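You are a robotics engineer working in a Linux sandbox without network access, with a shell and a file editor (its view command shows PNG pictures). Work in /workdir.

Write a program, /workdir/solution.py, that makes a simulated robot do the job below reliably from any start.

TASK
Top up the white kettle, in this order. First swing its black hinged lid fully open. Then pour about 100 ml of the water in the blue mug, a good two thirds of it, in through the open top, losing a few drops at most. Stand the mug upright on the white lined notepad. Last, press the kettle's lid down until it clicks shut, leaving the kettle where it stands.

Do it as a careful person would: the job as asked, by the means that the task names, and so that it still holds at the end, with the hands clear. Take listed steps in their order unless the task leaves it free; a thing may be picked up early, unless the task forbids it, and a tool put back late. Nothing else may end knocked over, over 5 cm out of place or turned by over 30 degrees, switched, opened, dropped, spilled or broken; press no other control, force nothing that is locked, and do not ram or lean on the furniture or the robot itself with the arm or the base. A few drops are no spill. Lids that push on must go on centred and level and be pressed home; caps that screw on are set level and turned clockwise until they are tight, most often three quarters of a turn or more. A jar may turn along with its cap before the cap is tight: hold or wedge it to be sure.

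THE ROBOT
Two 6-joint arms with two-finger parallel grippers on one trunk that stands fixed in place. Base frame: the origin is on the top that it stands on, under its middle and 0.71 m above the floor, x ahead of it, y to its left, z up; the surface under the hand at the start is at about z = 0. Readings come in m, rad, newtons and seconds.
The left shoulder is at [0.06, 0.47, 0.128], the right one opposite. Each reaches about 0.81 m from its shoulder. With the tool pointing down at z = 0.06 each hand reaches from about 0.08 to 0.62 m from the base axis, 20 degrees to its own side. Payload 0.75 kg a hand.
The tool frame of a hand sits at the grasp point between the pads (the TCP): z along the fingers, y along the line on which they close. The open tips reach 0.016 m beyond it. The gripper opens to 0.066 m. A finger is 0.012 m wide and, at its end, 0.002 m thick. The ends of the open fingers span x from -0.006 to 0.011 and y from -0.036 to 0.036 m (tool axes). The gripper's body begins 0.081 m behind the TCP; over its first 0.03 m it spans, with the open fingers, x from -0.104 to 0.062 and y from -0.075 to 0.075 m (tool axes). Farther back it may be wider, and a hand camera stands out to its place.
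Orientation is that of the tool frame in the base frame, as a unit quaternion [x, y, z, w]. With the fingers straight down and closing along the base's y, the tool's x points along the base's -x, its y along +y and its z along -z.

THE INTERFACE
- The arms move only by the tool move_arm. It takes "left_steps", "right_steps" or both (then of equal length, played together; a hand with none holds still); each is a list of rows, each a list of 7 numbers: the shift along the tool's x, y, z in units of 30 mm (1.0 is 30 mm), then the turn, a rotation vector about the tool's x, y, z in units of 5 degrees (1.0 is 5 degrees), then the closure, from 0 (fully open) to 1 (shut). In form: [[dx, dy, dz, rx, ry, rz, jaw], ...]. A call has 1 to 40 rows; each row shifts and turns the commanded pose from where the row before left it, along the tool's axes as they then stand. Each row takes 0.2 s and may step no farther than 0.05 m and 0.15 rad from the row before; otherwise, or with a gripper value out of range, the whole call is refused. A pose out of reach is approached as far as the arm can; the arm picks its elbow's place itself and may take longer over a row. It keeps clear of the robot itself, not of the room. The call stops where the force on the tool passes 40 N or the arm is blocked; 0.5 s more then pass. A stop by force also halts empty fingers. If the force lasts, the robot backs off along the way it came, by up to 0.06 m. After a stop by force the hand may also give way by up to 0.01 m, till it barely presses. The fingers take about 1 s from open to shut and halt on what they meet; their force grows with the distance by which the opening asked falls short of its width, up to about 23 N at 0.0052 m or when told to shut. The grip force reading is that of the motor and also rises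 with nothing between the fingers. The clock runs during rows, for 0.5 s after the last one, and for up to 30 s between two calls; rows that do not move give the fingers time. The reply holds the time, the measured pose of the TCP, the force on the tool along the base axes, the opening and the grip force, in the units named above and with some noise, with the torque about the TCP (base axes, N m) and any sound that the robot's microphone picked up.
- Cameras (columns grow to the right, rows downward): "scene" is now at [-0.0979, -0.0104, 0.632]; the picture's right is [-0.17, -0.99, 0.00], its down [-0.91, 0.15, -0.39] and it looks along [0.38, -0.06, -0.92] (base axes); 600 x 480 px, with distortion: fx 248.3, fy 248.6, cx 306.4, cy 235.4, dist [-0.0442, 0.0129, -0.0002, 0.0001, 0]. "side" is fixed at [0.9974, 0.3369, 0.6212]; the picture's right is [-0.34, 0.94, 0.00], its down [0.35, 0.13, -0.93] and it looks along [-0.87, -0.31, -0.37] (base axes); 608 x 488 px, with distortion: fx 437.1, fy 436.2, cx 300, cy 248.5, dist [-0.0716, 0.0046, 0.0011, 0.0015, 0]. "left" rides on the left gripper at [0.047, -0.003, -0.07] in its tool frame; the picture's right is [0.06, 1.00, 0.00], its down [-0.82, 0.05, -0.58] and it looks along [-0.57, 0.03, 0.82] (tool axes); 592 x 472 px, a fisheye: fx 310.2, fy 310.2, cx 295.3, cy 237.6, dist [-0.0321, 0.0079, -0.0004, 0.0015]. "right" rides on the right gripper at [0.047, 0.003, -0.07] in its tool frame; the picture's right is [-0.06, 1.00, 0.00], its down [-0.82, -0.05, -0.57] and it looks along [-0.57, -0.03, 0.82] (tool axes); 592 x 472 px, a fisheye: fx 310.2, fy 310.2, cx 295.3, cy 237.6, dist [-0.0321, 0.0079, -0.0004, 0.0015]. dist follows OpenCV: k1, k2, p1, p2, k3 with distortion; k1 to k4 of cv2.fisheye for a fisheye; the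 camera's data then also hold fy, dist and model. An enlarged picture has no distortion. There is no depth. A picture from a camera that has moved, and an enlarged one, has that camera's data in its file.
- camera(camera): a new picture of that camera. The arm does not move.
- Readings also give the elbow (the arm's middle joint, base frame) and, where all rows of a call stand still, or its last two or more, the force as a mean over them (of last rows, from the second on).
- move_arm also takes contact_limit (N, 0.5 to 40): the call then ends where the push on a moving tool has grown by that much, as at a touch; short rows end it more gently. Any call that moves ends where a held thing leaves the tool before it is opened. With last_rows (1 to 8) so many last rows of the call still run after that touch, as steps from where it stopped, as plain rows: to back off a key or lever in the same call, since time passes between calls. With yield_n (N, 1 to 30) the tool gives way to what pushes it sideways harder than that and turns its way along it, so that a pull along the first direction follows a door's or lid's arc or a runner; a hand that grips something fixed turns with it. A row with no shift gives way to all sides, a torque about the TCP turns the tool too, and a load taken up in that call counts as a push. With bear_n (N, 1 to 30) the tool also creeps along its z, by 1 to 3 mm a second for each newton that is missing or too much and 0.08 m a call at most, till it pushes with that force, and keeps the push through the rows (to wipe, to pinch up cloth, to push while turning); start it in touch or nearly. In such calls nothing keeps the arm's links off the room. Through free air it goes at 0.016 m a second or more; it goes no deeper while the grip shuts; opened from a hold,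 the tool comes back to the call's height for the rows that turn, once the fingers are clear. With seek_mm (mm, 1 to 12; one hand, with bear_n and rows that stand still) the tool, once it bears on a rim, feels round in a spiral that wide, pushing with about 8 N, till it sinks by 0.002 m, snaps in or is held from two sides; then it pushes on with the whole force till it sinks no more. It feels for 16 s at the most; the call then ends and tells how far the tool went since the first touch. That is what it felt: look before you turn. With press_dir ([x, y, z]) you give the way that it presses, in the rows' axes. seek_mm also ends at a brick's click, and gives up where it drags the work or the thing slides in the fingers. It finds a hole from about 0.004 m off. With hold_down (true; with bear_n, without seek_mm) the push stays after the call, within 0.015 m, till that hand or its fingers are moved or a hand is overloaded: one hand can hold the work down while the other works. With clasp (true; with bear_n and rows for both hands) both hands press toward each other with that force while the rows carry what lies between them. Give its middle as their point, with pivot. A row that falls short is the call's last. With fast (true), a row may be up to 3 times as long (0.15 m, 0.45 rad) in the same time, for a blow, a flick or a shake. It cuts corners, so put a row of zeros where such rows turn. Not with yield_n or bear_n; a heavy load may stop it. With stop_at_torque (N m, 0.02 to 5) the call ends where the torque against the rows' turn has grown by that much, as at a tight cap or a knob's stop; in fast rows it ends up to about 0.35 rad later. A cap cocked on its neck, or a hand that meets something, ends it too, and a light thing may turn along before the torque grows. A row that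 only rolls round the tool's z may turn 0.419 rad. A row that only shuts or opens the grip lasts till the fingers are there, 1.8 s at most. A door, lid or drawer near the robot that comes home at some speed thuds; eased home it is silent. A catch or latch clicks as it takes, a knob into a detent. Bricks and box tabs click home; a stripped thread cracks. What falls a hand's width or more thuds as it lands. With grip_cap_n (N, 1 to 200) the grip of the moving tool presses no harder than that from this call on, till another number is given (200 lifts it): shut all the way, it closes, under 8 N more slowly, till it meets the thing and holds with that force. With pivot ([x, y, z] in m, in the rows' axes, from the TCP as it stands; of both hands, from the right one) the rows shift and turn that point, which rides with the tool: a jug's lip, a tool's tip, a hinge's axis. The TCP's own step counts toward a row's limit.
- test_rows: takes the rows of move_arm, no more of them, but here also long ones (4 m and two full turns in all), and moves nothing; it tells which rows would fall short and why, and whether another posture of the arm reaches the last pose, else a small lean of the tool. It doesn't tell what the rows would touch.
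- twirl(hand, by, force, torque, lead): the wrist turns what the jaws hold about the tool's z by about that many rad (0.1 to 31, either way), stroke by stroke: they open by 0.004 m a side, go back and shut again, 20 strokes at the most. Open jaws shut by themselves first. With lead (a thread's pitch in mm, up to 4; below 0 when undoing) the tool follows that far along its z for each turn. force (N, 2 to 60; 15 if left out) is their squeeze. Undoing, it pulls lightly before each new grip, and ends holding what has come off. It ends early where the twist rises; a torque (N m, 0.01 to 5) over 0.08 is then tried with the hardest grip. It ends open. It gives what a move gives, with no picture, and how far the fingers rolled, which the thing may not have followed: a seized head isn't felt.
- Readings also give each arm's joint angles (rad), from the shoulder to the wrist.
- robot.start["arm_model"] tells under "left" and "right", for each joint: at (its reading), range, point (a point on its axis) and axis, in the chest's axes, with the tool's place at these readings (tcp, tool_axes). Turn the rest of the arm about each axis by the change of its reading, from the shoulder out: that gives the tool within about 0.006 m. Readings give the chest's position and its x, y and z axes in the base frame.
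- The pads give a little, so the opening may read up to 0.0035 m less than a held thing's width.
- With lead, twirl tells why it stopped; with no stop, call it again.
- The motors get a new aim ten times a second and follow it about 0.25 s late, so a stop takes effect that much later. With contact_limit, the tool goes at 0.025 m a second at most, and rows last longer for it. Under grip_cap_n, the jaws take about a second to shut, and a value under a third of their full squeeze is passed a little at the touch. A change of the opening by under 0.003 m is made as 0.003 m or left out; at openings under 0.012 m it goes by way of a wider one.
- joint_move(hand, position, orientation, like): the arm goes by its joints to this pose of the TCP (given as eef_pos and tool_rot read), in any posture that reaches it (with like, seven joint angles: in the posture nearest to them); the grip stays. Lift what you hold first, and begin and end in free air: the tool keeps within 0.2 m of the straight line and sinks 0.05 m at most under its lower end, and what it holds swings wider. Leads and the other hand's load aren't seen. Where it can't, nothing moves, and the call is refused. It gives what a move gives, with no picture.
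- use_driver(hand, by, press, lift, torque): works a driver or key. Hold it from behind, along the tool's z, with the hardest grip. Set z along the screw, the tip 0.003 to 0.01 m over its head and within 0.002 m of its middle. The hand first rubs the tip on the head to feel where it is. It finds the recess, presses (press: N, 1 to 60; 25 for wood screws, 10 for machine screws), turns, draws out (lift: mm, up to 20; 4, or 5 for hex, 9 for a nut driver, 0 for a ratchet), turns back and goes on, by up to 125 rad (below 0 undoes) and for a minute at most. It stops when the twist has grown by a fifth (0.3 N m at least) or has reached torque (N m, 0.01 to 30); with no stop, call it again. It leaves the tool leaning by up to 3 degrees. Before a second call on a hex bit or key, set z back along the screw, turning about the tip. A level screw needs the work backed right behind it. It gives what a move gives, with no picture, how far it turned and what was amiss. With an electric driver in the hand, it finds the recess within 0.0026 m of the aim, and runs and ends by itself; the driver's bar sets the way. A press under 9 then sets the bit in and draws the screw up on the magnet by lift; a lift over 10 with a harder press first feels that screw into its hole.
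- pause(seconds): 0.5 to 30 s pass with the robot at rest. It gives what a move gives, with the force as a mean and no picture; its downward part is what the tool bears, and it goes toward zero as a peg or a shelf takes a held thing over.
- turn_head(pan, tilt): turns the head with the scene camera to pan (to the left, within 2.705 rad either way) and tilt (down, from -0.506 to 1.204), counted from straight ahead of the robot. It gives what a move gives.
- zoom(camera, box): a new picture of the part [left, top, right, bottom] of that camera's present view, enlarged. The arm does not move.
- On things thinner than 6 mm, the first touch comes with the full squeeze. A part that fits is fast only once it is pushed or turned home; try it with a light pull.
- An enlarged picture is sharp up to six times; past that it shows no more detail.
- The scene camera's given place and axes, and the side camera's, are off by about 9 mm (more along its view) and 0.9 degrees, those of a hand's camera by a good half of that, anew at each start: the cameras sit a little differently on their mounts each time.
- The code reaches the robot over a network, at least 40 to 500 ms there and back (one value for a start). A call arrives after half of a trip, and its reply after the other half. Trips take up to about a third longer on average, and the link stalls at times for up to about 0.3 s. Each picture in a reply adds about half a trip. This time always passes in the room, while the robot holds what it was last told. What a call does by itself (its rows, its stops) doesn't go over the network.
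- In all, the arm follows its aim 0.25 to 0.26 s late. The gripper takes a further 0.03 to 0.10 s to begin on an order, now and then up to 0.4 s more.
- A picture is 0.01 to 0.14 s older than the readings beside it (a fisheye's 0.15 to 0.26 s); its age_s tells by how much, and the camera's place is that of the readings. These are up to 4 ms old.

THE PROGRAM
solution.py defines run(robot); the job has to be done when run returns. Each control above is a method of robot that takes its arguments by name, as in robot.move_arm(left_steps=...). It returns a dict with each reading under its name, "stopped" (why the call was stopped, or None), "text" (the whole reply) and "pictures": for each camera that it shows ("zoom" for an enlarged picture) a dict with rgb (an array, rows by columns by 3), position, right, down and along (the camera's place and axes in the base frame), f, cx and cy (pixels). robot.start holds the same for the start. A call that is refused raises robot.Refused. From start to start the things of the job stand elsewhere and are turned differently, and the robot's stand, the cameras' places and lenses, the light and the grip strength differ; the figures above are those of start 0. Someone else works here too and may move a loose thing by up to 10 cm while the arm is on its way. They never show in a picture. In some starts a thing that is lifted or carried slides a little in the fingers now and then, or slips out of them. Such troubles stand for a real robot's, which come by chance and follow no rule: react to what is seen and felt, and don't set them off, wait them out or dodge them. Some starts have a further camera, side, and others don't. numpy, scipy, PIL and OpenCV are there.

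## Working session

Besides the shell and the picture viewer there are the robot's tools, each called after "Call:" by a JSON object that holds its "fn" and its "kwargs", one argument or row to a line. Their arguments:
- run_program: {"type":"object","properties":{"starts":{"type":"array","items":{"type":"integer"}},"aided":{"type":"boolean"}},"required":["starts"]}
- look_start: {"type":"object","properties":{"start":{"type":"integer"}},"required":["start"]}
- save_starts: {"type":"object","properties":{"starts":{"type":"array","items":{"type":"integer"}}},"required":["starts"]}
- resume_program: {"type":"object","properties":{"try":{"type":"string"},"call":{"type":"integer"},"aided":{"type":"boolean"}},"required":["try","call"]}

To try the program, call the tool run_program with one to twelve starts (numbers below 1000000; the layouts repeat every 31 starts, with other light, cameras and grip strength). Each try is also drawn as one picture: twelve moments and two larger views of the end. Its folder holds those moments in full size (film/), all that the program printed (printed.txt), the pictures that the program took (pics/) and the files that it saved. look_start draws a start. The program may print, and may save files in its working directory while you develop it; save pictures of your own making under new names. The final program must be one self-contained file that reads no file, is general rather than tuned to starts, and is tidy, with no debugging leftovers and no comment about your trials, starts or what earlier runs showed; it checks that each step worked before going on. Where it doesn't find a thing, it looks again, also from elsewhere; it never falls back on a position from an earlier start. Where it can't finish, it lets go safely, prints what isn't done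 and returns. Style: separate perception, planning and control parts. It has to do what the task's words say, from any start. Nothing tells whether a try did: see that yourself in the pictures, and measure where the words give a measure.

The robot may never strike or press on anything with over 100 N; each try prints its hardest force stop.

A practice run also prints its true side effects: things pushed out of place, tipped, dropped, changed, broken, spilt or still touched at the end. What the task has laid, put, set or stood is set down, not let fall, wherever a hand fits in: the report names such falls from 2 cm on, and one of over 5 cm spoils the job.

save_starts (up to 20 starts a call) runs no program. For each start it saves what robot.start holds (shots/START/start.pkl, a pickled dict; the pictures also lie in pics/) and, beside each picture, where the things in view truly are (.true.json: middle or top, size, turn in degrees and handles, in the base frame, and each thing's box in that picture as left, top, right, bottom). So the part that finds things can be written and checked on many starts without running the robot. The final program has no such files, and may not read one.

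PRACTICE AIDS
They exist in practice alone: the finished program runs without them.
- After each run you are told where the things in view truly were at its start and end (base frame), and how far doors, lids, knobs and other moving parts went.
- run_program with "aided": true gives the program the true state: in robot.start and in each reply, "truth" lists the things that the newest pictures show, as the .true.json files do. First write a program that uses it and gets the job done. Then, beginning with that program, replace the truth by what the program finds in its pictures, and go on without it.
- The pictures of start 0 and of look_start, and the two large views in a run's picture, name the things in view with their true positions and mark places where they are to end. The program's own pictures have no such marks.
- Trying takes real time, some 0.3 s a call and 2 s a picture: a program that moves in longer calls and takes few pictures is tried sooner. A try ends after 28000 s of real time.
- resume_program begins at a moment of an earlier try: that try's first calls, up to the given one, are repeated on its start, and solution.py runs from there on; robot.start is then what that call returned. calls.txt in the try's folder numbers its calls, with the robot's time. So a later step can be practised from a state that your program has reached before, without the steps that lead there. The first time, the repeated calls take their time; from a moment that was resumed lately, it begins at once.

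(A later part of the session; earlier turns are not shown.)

Call:
{"fn": "run_program", "kwargs": {
  "starts": [31,37,49,35,36,38,46],
  "aided": true
}}

```text
start 31: the program ran to its end; ended at 208 s after 108 calls; force stops 0; side effects: none; picture: runs/024_start31/film.png
truly, at the start (base frame, m): kettle lid middle [0.209, 0.013, 0.199], turned to -0.0 degrees (shut 0.0, open 82.0); mug middle [0.137, -0.245, 0.048], turned -81.0 degrees; kettle middle [0.206, 0.041, 0.098], turned 97.0 degrees; scribble pad middle [0.319, -0.271, 0.005], turned 72.0 degrees; wooden pen tray middle [0.285, -0.5, 0.012], turned 0.0 degrees; frosted gel pen middle [0.3, 0.431, 0.004], turned -97.0 degrees; grey twin-tip pen middle [0.337, 0.506, 0.004], turned -100.0 degrees; black sign pen middle [0.357, 0.489, 0.005], turned -99.0 degrees; broad pen nib middle [0.276, 0.516, 0.004], turned to 0.0 degrees (shut 0.0, open 2.0); long double marker cap middle [0.302, 0.533, 0.006], turned 81.0 degrees; peach gel pen middle [0.346, 0.515, 0.005], turned -99.0 degrees; thick black marker middle [0.332, 0.553, 0.008], turned -97.0 degrees; white gel pen middle [0.286, 0.406, 0.004], turned -90.0 degrees; grey twin marker middle [0.324, 0.376, 0.011], turned -88.0 degrees; black double marker middle [0.367, 0.522, 0.005], turned -99.0 degrees; white gel pen cap middle [0.34, 0.406, 0.004], turned -90.0 degrees
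truly, at the end (base frame, m): kettle lid middle [0.209, 0.013, 0.199], turned to -0.0 degrees (shut 0.0, open 82.0); mug middle [0.318, -0.282, 0.058], turned -100.0 degrees; kettle middle [0.206, 0.041, 0.098], turned 97.0 degrees; scribble pad middle [0.319, -0.271, 0.005], turned 73.0 degrees; frosted gel pen middle [0.3, 0.431, 0.004], turned -97.0 degrees; grey twin-tip pen middle [0.337, 0.506, 0.004], turned -100.0 degrees; black sign pen middle [0.357, 0.489, 0.005], turned -99.0 degrees; wooden pen tray middle [0.285, -0.5, 0.012], turned 0.0 degrees; long double marker cap middle [0.302, 0.533, 0.006], turned 81.0 degrees; peach gel pen middle [0.346, 0.515, 0.005], turned -99.0 degrees; white gel pen middle [0.286, 0.406, 0.004], turned -90.0 degrees; grey twin marker middle [0.324, 0.376, 0.011], turned -88.0 degrees; thick black marker middle [0.332, 0.553, 0.008], turned -97.0 degrees; black double marker middle [0.367, 0.522, 0.005], turned -99.0 degrees; short grey twin marker cap middle [0.26, 0.374, 0.011], turned 92.0 degrees; black charcoal pencil middle [0.308, 0.391, 0.004], turned -88.0 degrees
truly, parts that move: kettle lid turns from 0 (shut) to 82 (open) degrees: -0 at the start, -0 to 82 on the way, -0 at the end; broad pen nib turns from 0 (shut) to 2 (open) degrees: 0 at the start, 0 to 0 on the way, 0 at the end; kettle switch turns from 0 (shut) to 14 (open) degrees: -0 at the start, -0 to -0 on the way, 0 at the end; right table drawer slides from 0 (shut) to 280 (open) mm: 0 at the start, 0 to 0 on the way, 0 at the end
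kind mug_late
INJECT mug [0.07, -0.03, 0] 20
pour_water: the mug is not where it was
poured about 103 of 136 ml
Done.
clock 205.4 cpu 48.512646354

start 37: the program ran to its end; ended at 201 s after 111 calls; force stops 0; side effects: none; picture: runs/024_start37/film.png
truly, at the start (base frame, m): kettle lid middle [0.422, -0.02, 0.199], turned to -0.0 degrees (shut 0.0, open 82.0); mug middle [0.086, -0.187, 0.048], turned -89.0 degrees; kettle middle [0.444, -0.003, 0.098], turned 39.0 degrees; scribble pad middle [0.351, -0.276, 0.005], turned 116.0 degrees; thick black marker middle [0.332, 0.503, 0.008], turned -97.0 degrees; long double marker cap middle [0.302, 0.483, 0.006], turned 81.0 degrees; broad pen nib middle [0.276, 0.466, 0.004], turned to 0.0 degrees (shut 0.0, open 2.0); grey twin-tip pen middle [0.337, 0.456, 0.004], turned -100.0 degrees; peach gel pen middle [0.346, 0.465, 0.005], turned -99.0 degrees; black sign pen middle [0.357, 0.439, 0.005], turned -99.0 degrees; black double marker middle [0.367, 0.472, 0.005], turned -99.0 degrees; black brush pen middle [0.373, 0.484, 0.005], turned -98.0 degrees; olive gel pen middle [0.333, 0.529, 0.004], turned -94.0 degrees; wooden pen tray middle [0.285, -0.55, 0.012], turned 0.0 degrees; frosted gel pen middle [0.3, 0.381, 0.004], turned -97.0 degrees; grey rollerball pen middle [0.334, 0.565, 0.005], turned -92.0 degrees
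truly, at the end (base frame, m): kettle lid middle [0.422, -0.02, 0.199], turned to -0.0 degrees (shut 0.0, open 82.0); mug middle [0.354, -0.291, 0.058], turned -120.0 degrees; kettle middle [0.444, -0.003, 0.098], turned 38.0 degrees; scribble pad middle [0.351, -0.276, 0.005], turned 116.0 degrees; thick black marker middle [0.332, 0.503, 0.008], turned -97.0 degrees; long double marker cap middle [0.302, 0.483, 0.006], turned 81.0 degrees; grey twin-tip pen middle [0.337, 0.456, 0.004], turned -100.0 degrees; broad pen nib middle [0.276, 0.466, 0.004], turned to 0.0 degrees (shut 0.0, open 2.0); peach gel pen middle [0.346, 0.465, 0.005], turned -99.0 degrees; black sign pen middle [0.357, 0.439, 0.005], turned -99.0 degrees; black double marker middle [0.367, 0.472, 0.005], turned -99.0 degrees; black brush pen middle [0.373, 0.484, 0.005], turned -98.0 degrees; olive gel pen middle [0.333, 0.529, 0.004], turned -94.0 degrees; frosted gel pen middle [0.3, 0.381, 0.004], turned -97.0 degrees; aqua click pen middle [0.399, 0.506, 0.005], turned -104.0 degrees; grey rollerball pen middle [0.334, 0.565, 0.005], turned -92.0 degrees
truly, parts that move: kettle lid turns from 0 (shut) to 82 (open) degrees: -0 at the start, -0 to 82 on the way, -0 at the end; broad pen nib turns from 0 (shut) to 2 (open) degrees: 0 at the start, 0 to 0 on the way, 0 at the end; kettle switch turns from 0 (shut) to 14 (open) degrees: -0 at the start, -0 to -0 on the way, 0 at the end; right table drawer slides from 0 (shut) to 280 (open) mm: 0 at the start, 0 to 0 on the way, 0 at the end
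kind pad
poured about 101 of 139 ml
INJECT pad [-0.08, 0.03, 0] 15
stand_mug: the pad is not where it was
Done.
clock 199.1 cpu 41.101967617

start 49: the program ran to its end; ended at 199 s after 105 calls; force stops 0; side effects: none; picture: runs/024_start49/film.png
truly, at the start (base frame, m): kettle lid middle [0.293, -0.059, 0.199], turned to -0.0 degrees (shut 0.0, open 82.0); mug middle [0.101, -0.148, 0.048], turned -124.0 degrees; kettle middle [0.294, -0.031, 0.098], turned 89.0 degrees; scribble pad middle [0.367, -0.27, 0.005], turned 169.0 degrees; thick black marker middle [0.332, 0.503, 0.008], turned -97.0 degrees; long double marker cap middle [0.302, 0.483, 0.006], turned 81.0 degrees; broad pen nib middle [0.276, 0.466, 0.004], turned to 0.0 degrees (shut 0.0, open 2.0); grey twin-tip pen middle [0.337, 0.456, 0.004], turned -100.0 degrees; peach gel pen middle [0.346, 0.465, 0.005], turned -99.0 degrees; black sign pen middle [0.357, 0.439, 0.005], turned -99.0 degrees; black double marker middle [0.367, 0.472, 0.005], turned -99.0 degrees; black brush pen middle [0.373, 0.484, 0.005], turned -98.0 degrees; olive gel pen middle [0.333, 0.529, 0.004], turned -94.0 degrees; frosted gel pen middle [0.3, 0.381, 0.004], turned -97.0 degrees; grey rollerball pen middle [0.334, 0.565, 0.005], turned -92.0 degrees; aqua click pen middle [0.399, 0.506, 0.005], turned -104.0 degrees
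truly, at the end (base frame, m): kettle lid middle [0.293, -0.059, 0.199], turned to -0.0 degrees (shut 0.0, open 82.0); mug middle [0.377, -0.279, 0.058], turned -40.0 degrees; kettle middle [0.294, -0.031, 0.098], turned 89.0 degrees; scribble pad middle [0.367, -0.27, 0.005], turned 169.0 degrees; thick black marker middle [0.332, 0.503, 0.008], turned -97.0 degrees; long double marker cap middle [0.302, 0.483, 0.006], turned 81.0 degrees; grey twin-tip pen middle [0.337, 0.456, 0.004], turned -100.0 degrees; peach gel pen middle [0.346, 0.465, 0.005], turned -99.0 degrees; black sign pen middle [0.357, 0.439, 0.005], turned -99.0 degrees; black double marker middle [0.367, 0.472, 0.005], turned -99.0 degrees; olive gel pen middle [0.333, 0.529, 0.004], turned -94.0 degrees; black brush pen middle [0.373, 0.484, 0.005], turned -98.0 degrees; wooden pen tray middle [0.285, -0.55, 0.012], turned 0.0 degrees; frosted gel pen middle [0.3, 0.381, 0.004], turned -97.0 degrees; grey rollerball pen middle [0.334, 0.565, 0.005], turned -92.0 degrees; aqua click pen middle [0.399, 0.506, 0.005], turned -104.0 degrees
truly, parts that move: kettle lid turns from 0 (shut) to 82 (open) degrees: -0 at the start, -0 to 82 on the way, -0 at the end; broad pen nib turns from 0 (shut) to 2 (open) degrees: 0 at the start, 0 to 0 on the way, 0 at the end; kettle switch turns from 0 (shut) to 14 (open) degrees: -0 at the start, -0 to -0 on the way, 0 at the end; right table drawer slides from 0 (shut) to 280 (open) mm: 0 at the start, 0 to 0 on the way, 0 at the end
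kind kettle_knob
INJECT kettle [0.02, 0.07, 0] 15
open_lid: the kettle is not where it was
poured about 101 of 137 ml
Done.
clock 196.8 cpu 43.992678563

start 35: the program ran to its end; ended at 232 s after 117 calls; force stops 0; side effects: none; picture: runs/024_start35/film.png
truly, at the start (base frame, m): kettle lid middle [0.231, 0.014, 0.199], turned to -0.0 degrees (shut 0.0, open 82.0); mug middle [0.018, -0.126, 0.048], turned 91.0 degrees; kettle middle [0.254, -0.002, 0.098], turned -36.0 degrees; scribble pad middle [0.225, -0.301, 0.005], turned 5.0 degrees; grey twin marker middle [0.324, 0.426, 0.011], turned -88.0 degrees; wooden pen tray middle [0.285, -0.45, 0.012], turned 0.0 degrees; short grey twin marker cap middle [0.26, 0.424, 0.011], turned 92.0 degrees; blue gel pen middle [0.29, 0.414, 0.009], turned -89.0 degrees; frosted gel pen middle [0.3, 0.481, 0.004], turned -97.0 degrees; long grey twin marker cap middle [0.363, 0.427, 0.012], turned -88.0 degrees; white gel pen middle [0.286, 0.456, 0.004], turned -90.0 degrees; black charcoal pencil middle [0.308, 0.441, 0.004], turned -88.0 degrees; red twin marker middle [0.323, 0.432, 0.005], turned -88.0 degrees; white gel pen cap middle [0.34, 0.456, 0.004], turned -90.0 degrees; blue gel pen cap middle [0.35, 0.416, 0.009], turned -89.0 degrees; red gel pen middle [0.293, 0.42, 0.004], turned -88.0 degrees
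truly, at the end (base frame, m): kettle lid middle [0.232, 0.013, 0.199], turned to -0.0 degrees (shut 0.0, open 82.0); mug middle [0.246, -0.305, 0.058], turned -19.0 degrees; kettle middle [0.254, -0.004, 0.098], turned -37.0 degrees; scribble pad middle [0.225, -0.301, 0.005], turned 5.0 degrees; grey twin marker middle [0.324, 0.426, 0.011], turned -88.0 degrees; short grey twin marker cap middle [0.26, 0.424, 0.011], turned 92.0 degrees; blue gel pen middle [0.29, 0.414, 0.009], turned -89.0 degrees; wooden pen tray middle [0.285, -0.45, 0.012], turned 0.0 degrees; frosted gel pen middle [0.3, 0.481, 0.004], turned -97.0 degrees; long grey twin marker cap middle [0.363, 0.427, 0.012], turned -88.0 degrees; white gel pen middle [0.286, 0.456, 0.004], turned -90.0 degrees; black charcoal pencil middle [0.308, 0.441, 0.004], turned -88.0 degrees; red twin marker middle [0.323, 0.432, 0.005], turned -88.0 degrees; white gel pen cap middle [0.34, 0.456, 0.004], turned -90.0 degrees; blue gel pen cap middle [0.35, 0.416, 0.009], turned -89.0 degrees; red gel pen middle [0.293, 0.42, 0.004], turned -88.0 degrees
truly, parts that move: kettle lid turns from 0 (shut) to 82 (open) degrees: -0 at the start, -0 to 82 on the way, -0 at the end; kettle switch turns from 0 (shut) to 14 (open) degrees: -0 at the start, -0 to -0 on the way, 0 at the end; right table drawer slides from 0 (shut) to 280 (open) mm: 0 at the start, 0 to 0 on the way, 0 at the end
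kind drop
INJECT drop
pour_water: the mug has left the fingers
poured about 102 of 135 ml
Done.
clock 230.0 cpu 45.158458215

start 36: the program ran to its end; ended at 268 s after 133 calls; force stops 0; side effects: none; picture: runs/024_start36/film.png
truly, at the start (base frame, m): kettle lid middle [0.343, 0.036, 0.199], turned to -0.0 degrees (shut 0.0, open 82.0); mug middle [0.005, -0.117, 0.048], turned 160.0 degrees; kettle middle [0.315, 0.042, 0.098], turned 170.0 degrees; scribble pad middle [0.217, -0.314, 0.005], turned -14.0 degrees; long double marker cap middle [0.302, 0.483, 0.006], turned 81.0 degrees; thick black marker middle [0.332, 0.503, 0.008], turned -97.0 degrees; broad pen nib middle [0.276, 0.466, 0.004], turned to 0.0 degrees (shut 0.0, open 2.0); grey twin-tip pen middle [0.337, 0.456, 0.004], turned -100.0 degrees; peach gel pen middle [0.346, 0.465, 0.005], turned -99.0 degrees; black sign pen middle [0.357, 0.439, 0.005], turned -99.0 degrees; black double marker middle [0.367, 0.472, 0.005], turned -99.0 degrees; black brush pen middle [0.373, 0.484, 0.005], turned -98.0 degrees; olive gel pen middle [0.333, 0.529, 0.004], turned -94.0 degrees; wooden pen tray middle [0.285, -0.55, 0.012], turned 0.0 degrees; frosted gel pen middle [0.3, 0.381, 0.004], turned -97.0 degrees; grey rollerball pen middle [0.334, 0.565, 0.005], turned -92.0 degrees
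truly, at the end (base frame, m): kettle lid middle [0.341, 0.037, 0.199], turned to -0.0 degrees (shut 0.0, open 82.0); mug middle [0.232, -0.298, 0.058], turned 36.0 degrees; kettle middle [0.314, 0.043, 0.098], turned 168.0 degrees; scribble pad middle [0.217, -0.314, 0.005], turned -14.0 degrees; thick black marker middle [0.332, 0.503, 0.008], turned -97.0 degrees; long double marker cap middle [0.302, 0.483, 0.006], turned 81.0 degrees; grey twin-tip pen middle [0.337, 0.456, 0.004], turned -100.0 degrees; broad pen nib middle [0.276, 0.466, 0.004], turned to 0.0 degrees (shut 0.0, open 2.0); peach gel pen middle [0.346, 0.465, 0.005], turned -99.0 degrees; black double marker middle [0.367, 0.472, 0.005], turned -99.0 degrees; black sign pen middle [0.357, 0.439, 0.005], turned -99.0 degrees; olive gel pen middle [0.333, 0.529, 0.004], turned -94.0 degrees; black brush pen middle [0.373, 0.484, 0.005], turned -98.0 degrees; grey rollerball pen middle [0.334, 0.565, 0.005], turned -92.0 degrees; aqua click pen middle [0.399, 0.506, 0.005], turned -104.0 degrees; wooden pen tray middle [0.285, -0.55, 0.012], turned 0.0 degrees
truly, parts that move: kettle lid turns from 0 (shut) to 82 (open) degrees: -0 at the start, -0 to 82 on the way, -0 at the end; broad pen nib turns from 0 (shut) to 2 (open) degrees: 0 at the start, 0 to 0 on the way, 0 at the end; kettle switch turns from 0 (shut) to 14 (open) degrees: -0 at the start, -0 to -0 on the way, 0 at the end; right table drawer slides from 0 (shut) to 280 (open) mm: 0 at the start, 0 to 0 on the way, 0 at the end
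kind regrip
pour_water: the mug has slid too far in the fingers
poured about 102 of 137 ml
Done.
clock 265.3 cpu 44.58515168

start 38: the program ran to its end; ended at 216 s after 103 calls; force stops 0; side effects: none; picture: runs/024_start38/film.png
truly, at the start (base frame, m): kettle lid middle [0.277, 0.0, 0.199], turned to -0.0 degrees (shut 0.0, open 82.0); mug middle [0.032, -0.201, 0.048], turned 47.0 degrees; kettle middle [0.286, 0.027, 0.098], turned 72.0 degrees; scribble pad middle [0.273, -0.331, 0.005], turned 158.0 degrees; thick black marker middle [0.332, 0.503, 0.008], turned -97.0 degrees; long double marker cap middle [0.302, 0.483, 0.006], turned 81.0 degrees; broad pen nib middle [0.276, 0.466, 0.004], turned to 0.0 degrees (shut 0.0, open 2.0); grey twin-tip pen middle [0.337, 0.456, 0.004], turned -100.0 degrees; peach gel pen middle [0.346, 0.465, 0.005], turned -99.0 degrees; black sign pen middle [0.357, 0.439, 0.005], turned -99.0 degrees; black double marker middle [0.367, 0.472, 0.005], turned -99.0 degrees; black brush pen middle [0.373, 0.484, 0.005], turned -98.0 degrees; olive gel pen middle [0.333, 0.529, 0.004], turned -94.0 degrees; wooden pen tray middle [0.285, -0.55, 0.012], turned 0.0 degrees; frosted gel pen middle [0.3, 0.381, 0.004], turned -97.0 degrees; grey rollerball pen middle [0.334, 0.565, 0.005], turned -92.0 degrees
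truly, at the end (base frame, m): kettle lid middle [0.276, 0.001, 0.199], turned to -0.0 degrees (shut 0.0, open 82.0); mug middle [0.254, -0.331, 0.058], turned -146.0 degrees; kettle middle [0.286, 0.027, 0.098], turned 72.0 degrees; scribble pad middle [0.273, -0.331, 0.005], turned 158.0 degrees; thick black marker middle [0.332, 0.503, 0.008], turned -97.0 degrees; long double marker cap middle [0.302, 0.483, 0.006], turned 81.0 degrees; grey twin-tip pen middle [0.337, 0.456, 0.004], turned -100.0 degrees; peach gel pen middle [0.346, 0.465, 0.005], turned -99.0 degrees; black double marker middle [0.367, 0.472, 0.005], turned -99.0 degrees; black sign pen middle [0.357, 0.439, 0.005], turned -99.0 degrees; olive gel pen middle [0.333, 0.529, 0.004], turned -94.0 degrees; black brush pen middle [0.373, 0.484, 0.005], turned -98.0 degrees; wooden pen tray middle [0.285, -0.55, 0.012], turned 0.0 degrees; grey rollerball pen middle [0.334, 0.565, 0.005], turned -92.0 degrees; frosted gel pen middle [0.3, 0.381, 0.004], turned -97.0 degrees; aqua click pen middle [0.399, 0.506, 0.005], turned -104.0 degrees
truly, parts that move: kettle lid turns from 0 (shut) to 82 (open) degrees: -0 at the start, -0 to 82 on the way, -0 at the end; broad pen nib turns from 0 (shut) to 2 (open) degrees: 0 at the start, 0 to 0 on the way, 0 at the end; kettle switch turns from 0 (shut) to 14 (open) degrees: -0 at the start, -0 to -0 on the way, 0 at the end; right table drawer slides from 0 (shut) to 280 (open) mm: 0 at the start, 0 to 0 on the way, 0 at the end
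kind kettle_pour
INJECT kettle [0.0, -0.06, 0] 0
pour_water: the kettle is not where it was
poured about 99 of 138 ml
Done.
clock 213.6 cpu 44.238109076

start 46: the program ran to its end; ended at 234 s after 129 calls; force stops 0; side effects: none; picture: runs/024_start46/film.png
truly, at the start (base frame, m): kettle lid middle [0.38, 0.08, 0.199], turned to -0.0 degrees (shut 0.0, open 82.0); mug middle [0.144, 0.015, 0.048], turned 96.0 degrees; kettle middle [0.407, 0.07, 0.098], turned -20.0 degrees; scribble pad middle [0.39, -0.256, 0.005], turned -1.0 degrees; grey twin marker middle [0.324, 0.426, 0.011], turned -88.0 degrees; wooden pen tray middle [0.285, -0.45, 0.012], turned 0.0 degrees; short grey twin marker cap middle [0.26, 0.424, 0.011], turned 92.0 degrees; frosted gel pen middle [0.3, 0.481, 0.004], turned -97.0 degrees; blue gel pen middle [0.29, 0.414, 0.009], turned -89.0 degrees; white gel pen middle [0.286, 0.456, 0.004], turned -90.0 degrees; long grey twin marker cap middle [0.363, 0.427, 0.012], turned -88.0 degrees; black charcoal pencil middle [0.308, 0.441, 0.004], turned -88.0 degrees; red twin marker middle [0.323, 0.432, 0.005], turned -88.0 degrees; white gel pen cap middle [0.34, 0.456, 0.004], turned -90.0 degrees; blue gel pen cap middle [0.35, 0.416, 0.009], turned -89.0 degrees; red gel pen middle [0.293, 0.42, 0.004], turned -88.0 degrees
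truly, at the end (base frame, m): kettle lid middle [0.379, 0.08, 0.199], turned to -0.0 degrees (shut 0.0, open 82.0); mug middle [0.386, -0.237, 0.058], turned 119.0 degrees; kettle middle [0.406, 0.07, 0.098], turned -19.0 degrees; scribble pad middle [0.39, -0.256, 0.005], turned -1.0 degrees; wooden pen tray middle [0.285, -0.45, 0.012], turned 0.0 degrees; grey twin marker middle [0.324, 0.426, 0.011], turned -88.0 degrees; short grey twin marker cap middle [0.26, 0.424, 0.011], turned 92.0 degrees; blue gel pen middle [0.29, 0.414, 0.009], turned -89.0 degrees; frosted gel pen middle [0.3, 0.481, 0.004], turned -97.0 degrees; long grey twin marker cap middle [0.363, 0.427, 0.012], turned -88.0 degrees; white gel pen middle [0.286, 0.456, 0.004], turned -90.0 degrees; black charcoal pencil middle [0.308, 0.441, 0.004], turned -88.0 degrees; red twin marker middle [0.323, 0.432, 0.005], turned -88.0 degrees; white gel pen cap middle [0.34, 0.456, 0.004], turned -90.0 degrees; blue gel pen cap middle [0.35, 0.416, 0.009], turned -89.0 degrees; red gel pen middle [0.293, 0.42, 0.004], turned -88.0 degrees
truly, parts that move: kettle lid turns from 0 (shut) to 82 (open) degrees: -0 at the start, -0 to 81.8 on the way, -0 at the end; kettle switch turns from 0 (shut) to 14 (open) degrees: -0 at the start, -0 to -0 on the way, 0 at the end; right table drawer slides from 0 (shut) to 280 (open) mm: 0 at the start, 0 to 0 on the way, 0 at the end
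kind mug_early
INJECT mug [0.03, 0.09, 0] -30
pour_water: the mug is not where it was
poured about 96 of 136 ml
Done.
clock 233.1 cpu 53.061599934
```

```bash
cd /workdir && ls && wc -l src/*.py && cat build.sh && cat src/a_geometry.py src/b_kinematics.py src/b_solids.py
```

```text
__pycache__
build.sh
dev.py
ed.py
exp
load.py
mont.py
old
pics
rs.py
runs
shots
showlog.py
showmv.py
solution.py
src
src_bak_020
start0
summ.py
tile.py
view
  112 src/a_geometry.py
   47 src/b_kinematics.py
  103 src/b_solids.py
  235 src/c_camera.py
  140 src/c_outlines.py
  202 src/d_survey.py
   95 src/d_water.py
  117 src/e_room.py
  169 src/f_plans.py
  160 src/g_control.py
  523 src/h_job.py
 1903 total
#!/bin/bash
cd /workdir; cat src/*.py "$@" > solution.py; python -m py_compile solution.py && wc -l solution.py
import copy

import cv2
import numpy as np
from scipy.ndimage import distance_transform_edt, uniform_filter1d
from scipy.sparse import csr_matrix
from scipy.sparse.csgraph import dijkstra
from scipy.spatial.distance import cdist
from scipy.spatial.transform import Rotation

# =====================================================================================
# Geometry. A pose is a 4 x 4 matrix; most helpers also take stacks of them.
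# =====================================================================================

X, Y, Z = np.eye(3)
DEG = np.pi / 180


def unit(v):
    return v / (np.linalg.norm(v, axis=-1, keepdims=True) + 1e-12)


def wrap(angle):
    return (angle + np.pi) % (2 * np.pi) - np.pi


def heading(angle):
    """The level direction with this bearing."""
    angle = np.asarray(angle, float)
    return np.stack([np.cos(angle), np.sin(angle), 0 * angle], -1)


def bearing(v):
    return np.arctan2(v[..., 1], v[..., 0])


def pose(shift=(0, 0, 0), turn=(0, 0, 0)):
    """The pose with this origin and this rotation vector."""
    shift, turn = np.broadcast_arrays(np.asarray(shift, float), np.asarray(turn, float))
    out = np.zeros(shift.shape[:-1] + (4, 4))
    rot = Rotation.from_rotvec(turn.reshape(-1, 3).copy()).as_matrix()
    out[..., :3, :3] = rot.reshape(shift.shape + (3,))
    out[..., :3, 3] = shift
    out[..., 3, 3] = 1
    return out


def spin(axis, angle, about=(0, 0, 0)):
    """The turn by an angle about an axis through a point."""
    about = np.asarray(about, float)
    return pose(about, np.asarray(angle, float)[..., None] * axis) @ pose(-about)


def inverse(t):
    out = np.zeros_like(t)
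    out[..., :3, :3] = np.swapaxes(t[..., :3, :3], -1, -2)
    out[..., :3, 3] = -np.einsum("...ji,...j->...i", t[..., :3, :3], t[..., :3, 3])
    out[..., 3, 3] = 1
    return out


def carry(t, points):
    """Points (n x 3, or a single one) of a frame, as seen from outside it."""
    points = np.asarray(points, float)
    if points.ndim == 1:
        return t[..., :3, :3] @ points + t[..., :3, 3]
    return points @ np.swapaxes(t[..., :3, :3], -1, -2) + t[..., None, :3, 3]


def turn_of(t):
    return Rotation.from_matrix(t[..., :3, :3].reshape(-1, 3, 3)).as_rotvec().reshape(t.shape[:-2] + (3,))


def nudged(t, step):
    """The pose shifted by step[:3] and turned by step[3:] about its origin, in outer axes."""
    step = np.asarray(step, float)
    return pose(t[:3, 3] + step[..., :3], step[..., 3:]) @ pose(-t[:3, 3]) @ t


def difference(a, b):
    """The step that nudges pose a to pose b."""
    return np.concatenate([b[..., :3, 3] - a[..., :3, 3], turn_of(b @ inverse(a))], -1)


def distance(a, b):
    """How far apart two poses are: (metres, radians)."""
    step = difference(a, b)
    return np.linalg.norm(step[..., :3], axis=-1), np.linalg.norm(step[..., 3:], axis=-1)


def stepped(step):
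    """The pose with the origin step[:3] and the rotation vector step[3:]."""
    return pose(step[..., :3], step[..., 3:])


def between(waypoints, count):
    """Evenly spaced steps along each leg of paths (the last axis but one)."""
    share = np.linspace(0, 1, count + 1)[1:, None]
    legs = waypoints[..., :-1, None, :] + share * np.diff(waypoints, axis=-2)[..., None, :]
    return np.concatenate([waypoints[..., :1, :], legs.reshape(legs.shape[:-3] + (-1, legs.shape[-1]))], -2)


def tilt_of(t):
    return np.arccos(np.clip(t[..., 2, 2], -1, 1))


def standing(t, height=0.0):
    """The upright pose at this height with the same place and bearing."""
    turn = np.arctan2(t[..., 1, 0] - t[..., 0, 1], t[..., 0, 0] + t[..., 1, 1])
    return pose(t[..., :3, 3] * (X + Y) + height * Z, turn[..., None] * Z)


# =====================================================================================
# The arms' kinematics. Joints: waist, shoulder, elbow, forearm roll, wrist pitch, roll.
# =====================================================================================

HANDS = ("left", "right")
SHOULDER = {"left": np.array([0.06, 0.47, 0.128]), "right": np.array([0.06, -0.47, 0.128])}
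UPPER_ARM, FOREARM, HAND = np.array([0.06, 0.0, 0.3]), 0.3, 0.2
OPEN = 0.066  # the fingers' widest gap
LOWEST = np.array([-3.054, -1.815, 0.035, -3.054, -1.833, -3.054])
HIGHEST = np.array([3.054, 1.222, 3.107, 3.054, 2.199, 3.054])


def links(shoulder, joints):
    """The poses of the upper arm, the forearm and the tool."""
    q = np.moveaxis(np.asarray(joints, float), -1, 0)[..., None]
    upper = pose(shoulder, q[0] * Z) @ pose(turn=q[1] * Y)
    fore = upper @ pose(UPPER_ARM, q[2] * Y) @ pose(turn=q[3] * Z)
    return upper, fore, fore @ pose(FOREARM * Z, q[4] * Y) @ pose(HAND * Z, q[5] * Z)


def tool_at(shoulder, joints):
    return links(shoulder, joints)[2]


def joints_for(shoulder, tool):
    """The joints that put the tool at a pose, or stretch toward it."""
    wrist = carry(tool, -HAND * Z) - shoulder
    upper, lean = np.linalg.norm(UPPER_ARM), np.arctan2(UPPER_ARM[0], UPPER_ARM[2])
    elbow = np.arccos(np.clip(((wrist**2).sum(-1) - upper**2 - FOREARM**2) / (2 * upper * FOREARM), -1, 1))
    rise = np.arctan2(np.hypot(wrist[..., 0], wrist[..., 1]), wrist[..., 2])
    rise -= np.arctan2(FOREARM * np.sin(elbow), upper + FOREARM * np.cos(elbow))
    m = inverse(spin(Z, bearing(wrist)) @ spin(Y, rise + elbow)) @ tool
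    return np.stack([bearing(wrist), rise - lean, elbow + lean,
                     bearing(m[..., :3, 2]), tilt_of(m), np.arctan2(m[..., 2, 1], -m[..., 2, 0])], -1)


def joints_along(shoulder, tools):
    """The joints along paths of poses (the last stacking axis), with no jumps in the rolls."""
    return np.unwrap(joints_for(shoulder, tools), axis=-2)


def freedom(joints):
    """The angle left to the nearest joint limit, straight elbow or straight wrist."""
    limits = np.minimum(joints - LOWEST, HIGHEST - joints).min(-1)
    return np.minimum(limits, np.minimum(joints[..., 2] - 0.7, joints[..., 4] - 0.2))


# =====================================================================================
# The things' shapes. Each frame stands on the table under the thing's axis, x toward its handle.
# =====================================================================================

MUG_HEIGHT, MUG_RADIUS = 0.095, 0.039
MUG_HANDLE = np.insert([(0.043, 0.080), (0.0495, 0.0827), (0.056, 0.0817), (0.063, 0.0765), (0.0677, 0.0683),
                        (0.0696, 0.059), (0.0687, 0.050), (0.065, 0.0408), (0.059, 0.0326), (0.0515, 0.0255),
                        (0.044, 0.0214)], 1, 0, axis=1)
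HANDLE_SECTION = [0.0044, 0.0066]  # half its thickness and half its width
KETTLE_HEIGHT = 0.196
HINGE, KNOB = np.array([0.0585, 0, 0.199]), np.array([-0.016, 0, 0.222])
LID_OPEN = 82 * DEG
PAD_SIZE = np.array([0.2, 0.14, 0.01])


def lid_at(angle):
    return spin(Y, angle, HINGE)


def corner(a, b):
    """The signed distance from a solid bounded by two faces at right angles, given theirs."""
    return np.hypot(np.maximum(a, 0), np.maximum(b, 0)) + np.minimum(np.maximum(a, b), 0)


def radius_of(p):
    return np.hypot(p[..., 0], p[..., 1])


def from_rod(p, a, b):
    a, along = np.asarray(a, float), np.subtract(b, a)
    share = np.clip((p - a) @ along / (along @ along), 0, 1)
    return np.linalg.norm(p - a - share[..., None] * along, axis=-1)


def from_kettle_body(p):
    wall = radius_of(p) - np.interp(p[..., 2], [0.03, KETTLE_HEIGHT], [0.078, 0.058])
    spout = 0.5 * (-0.082 - p[..., 0]) + 0.8 * np.abs(p[..., 1]) + 0.35 * (KETTLE_HEIGHT - p[..., 2]) - 0.003
    return corner(np.minimum(wall, np.maximum(spout, np.maximum(p[..., 0], -0.082 - p[..., 0]))), p[..., 2] - KETTLE_HEIGHT)


def from_kettle_handle(p):
    loop = corner(np.abs(p[..., 0] - 0.05) - 0.045, np.abs(p[..., 2] - 0.11) - 0.043) - 0.028
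    return np.where(p[..., 0] > 0.03, np.hypot(loop, p[..., 1]) - 0.012, np.linalg.norm(p - [0.06, 0, 0.11], axis=-1))


def from_kettle_switch(p):
    return from_rod(p, 0.025 * Z, 0.112 * heading(-57 * DEG) + 0.025 * Z) - 0.018


def from_lid(p):
    """The signed distance from the lid with its knob, in the frame that swings with it."""
    r, z = radius_of(p), p[..., 2]
    dome = 0.21 - 0.01 * np.minimum(r / 0.057, 1) ** 2
    plate = corner(np.maximum(r - 0.057, -0.041 - p[..., 0]), np.maximum(0.195 - z, z - dome))
    return np.minimum(plate, corner(radius_of(p - KNOB) - 0.0115, np.abs(z - 0.217) - 0.01))


def from_mug(p):
    body = corner(radius_of(p) - MUG_RADIUS, p[..., 2] - MUG_HEIGHT)
    return np.minimum(body, from_rod(p, (0.05, 0, 0.04), (0.05, 0, 0.06)) - 0.028)


def from_robot(p):
    """The signed distance from the camera mast and the arms' pedestals."""
    mast = np.minimum(from_rod(p, (0, 0, 0.07), (-0.165, 0, 0.58)) - 0.024, corner(radius_of(p) - 0.05, p[..., 2] - 0.075))
    mirrored = np.stack([p[..., 0], np.abs(p[..., 1]), p[..., 2]], -1)
    return np.minimum(mast, corner(radius_of(mirrored - SHOULDER["left"]) - 0.08, p[..., 2] - 0.2))


def balls(points, radius):
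    points = np.reshape(points, (-1, 3))
    return np.c_[points, np.full(len(points), radius)]


def carry_balls(t, spheres):
    points = carry(t, spheres[:, :3])
    return np.concatenate([points, np.broadcast_to(spheres[:, 3:], points.shape[:-1] + (1,))], -1)


def finger_balls(gap):
    return np.array([(x, side * (gap / 2 + y), z, r) for side in (1, -1) for x, y, z, r in [
        (0.005, 0.002, 0.011, 0.006), (0.003, 0.004, 0, 0.009), (0.002, 0.007, -0.015, 0.014),
        (0, 0.012, -0.035, 0.021), (0, 0.015, -0.06, 0.028)]])


GRIPPER_BALLS = np.r_[
    balls([(x, y, -0.096) for x in (-0.012, 0.012) for y in np.linspace(-0.064, 0.064, 6)], 0.018),
    [(0.05, 0, -0.085, 0.018), (0.035, 0, -0.105, 0.016), (-0.022, 0, -0.125, 0.03), (-0.06, 0, -0.125, 0.023),
     (-0.1, 0, -0.116, 0.036), (0, 0, -0.16, 0.034), (0, 0, -0.2, 0.036)]]
FOREARM_BALLS = balls(np.linspace(0, 0.25, 6)[:, None] * Z, 0.04)
UPPER_ARM_BALLS = balls(np.linspace(0.2, 0.3, 2)[:, None] * Z, 0.04)
MUG_BALLS = np.r_[
    balls([0.033 * heading(np.arange(12) * 30 * DEG) + z * Z for z in np.linspace(0.005, 0.09, 5)], 0.006)]
MUG_HANDLE_BALLS = balls(MUG_HANDLE[1::2], 0.008)
WHOLE_MUG_BALLS = np.r_[MUG_BALLS, MUG_HANDLE_BALLS]


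def arm_balls(shoulder, joints, tool_balls):
    upper, fore, tool = links(shoulder, joints)
    return np.concatenate([carry_balls(upper, UPPER_ARM_BALLS), carry_balls(fore, FOREARM_BALLS),
                           carry_balls(tool, np.r_[GRIPPER_BALLS, tool_balls])], -2)
```

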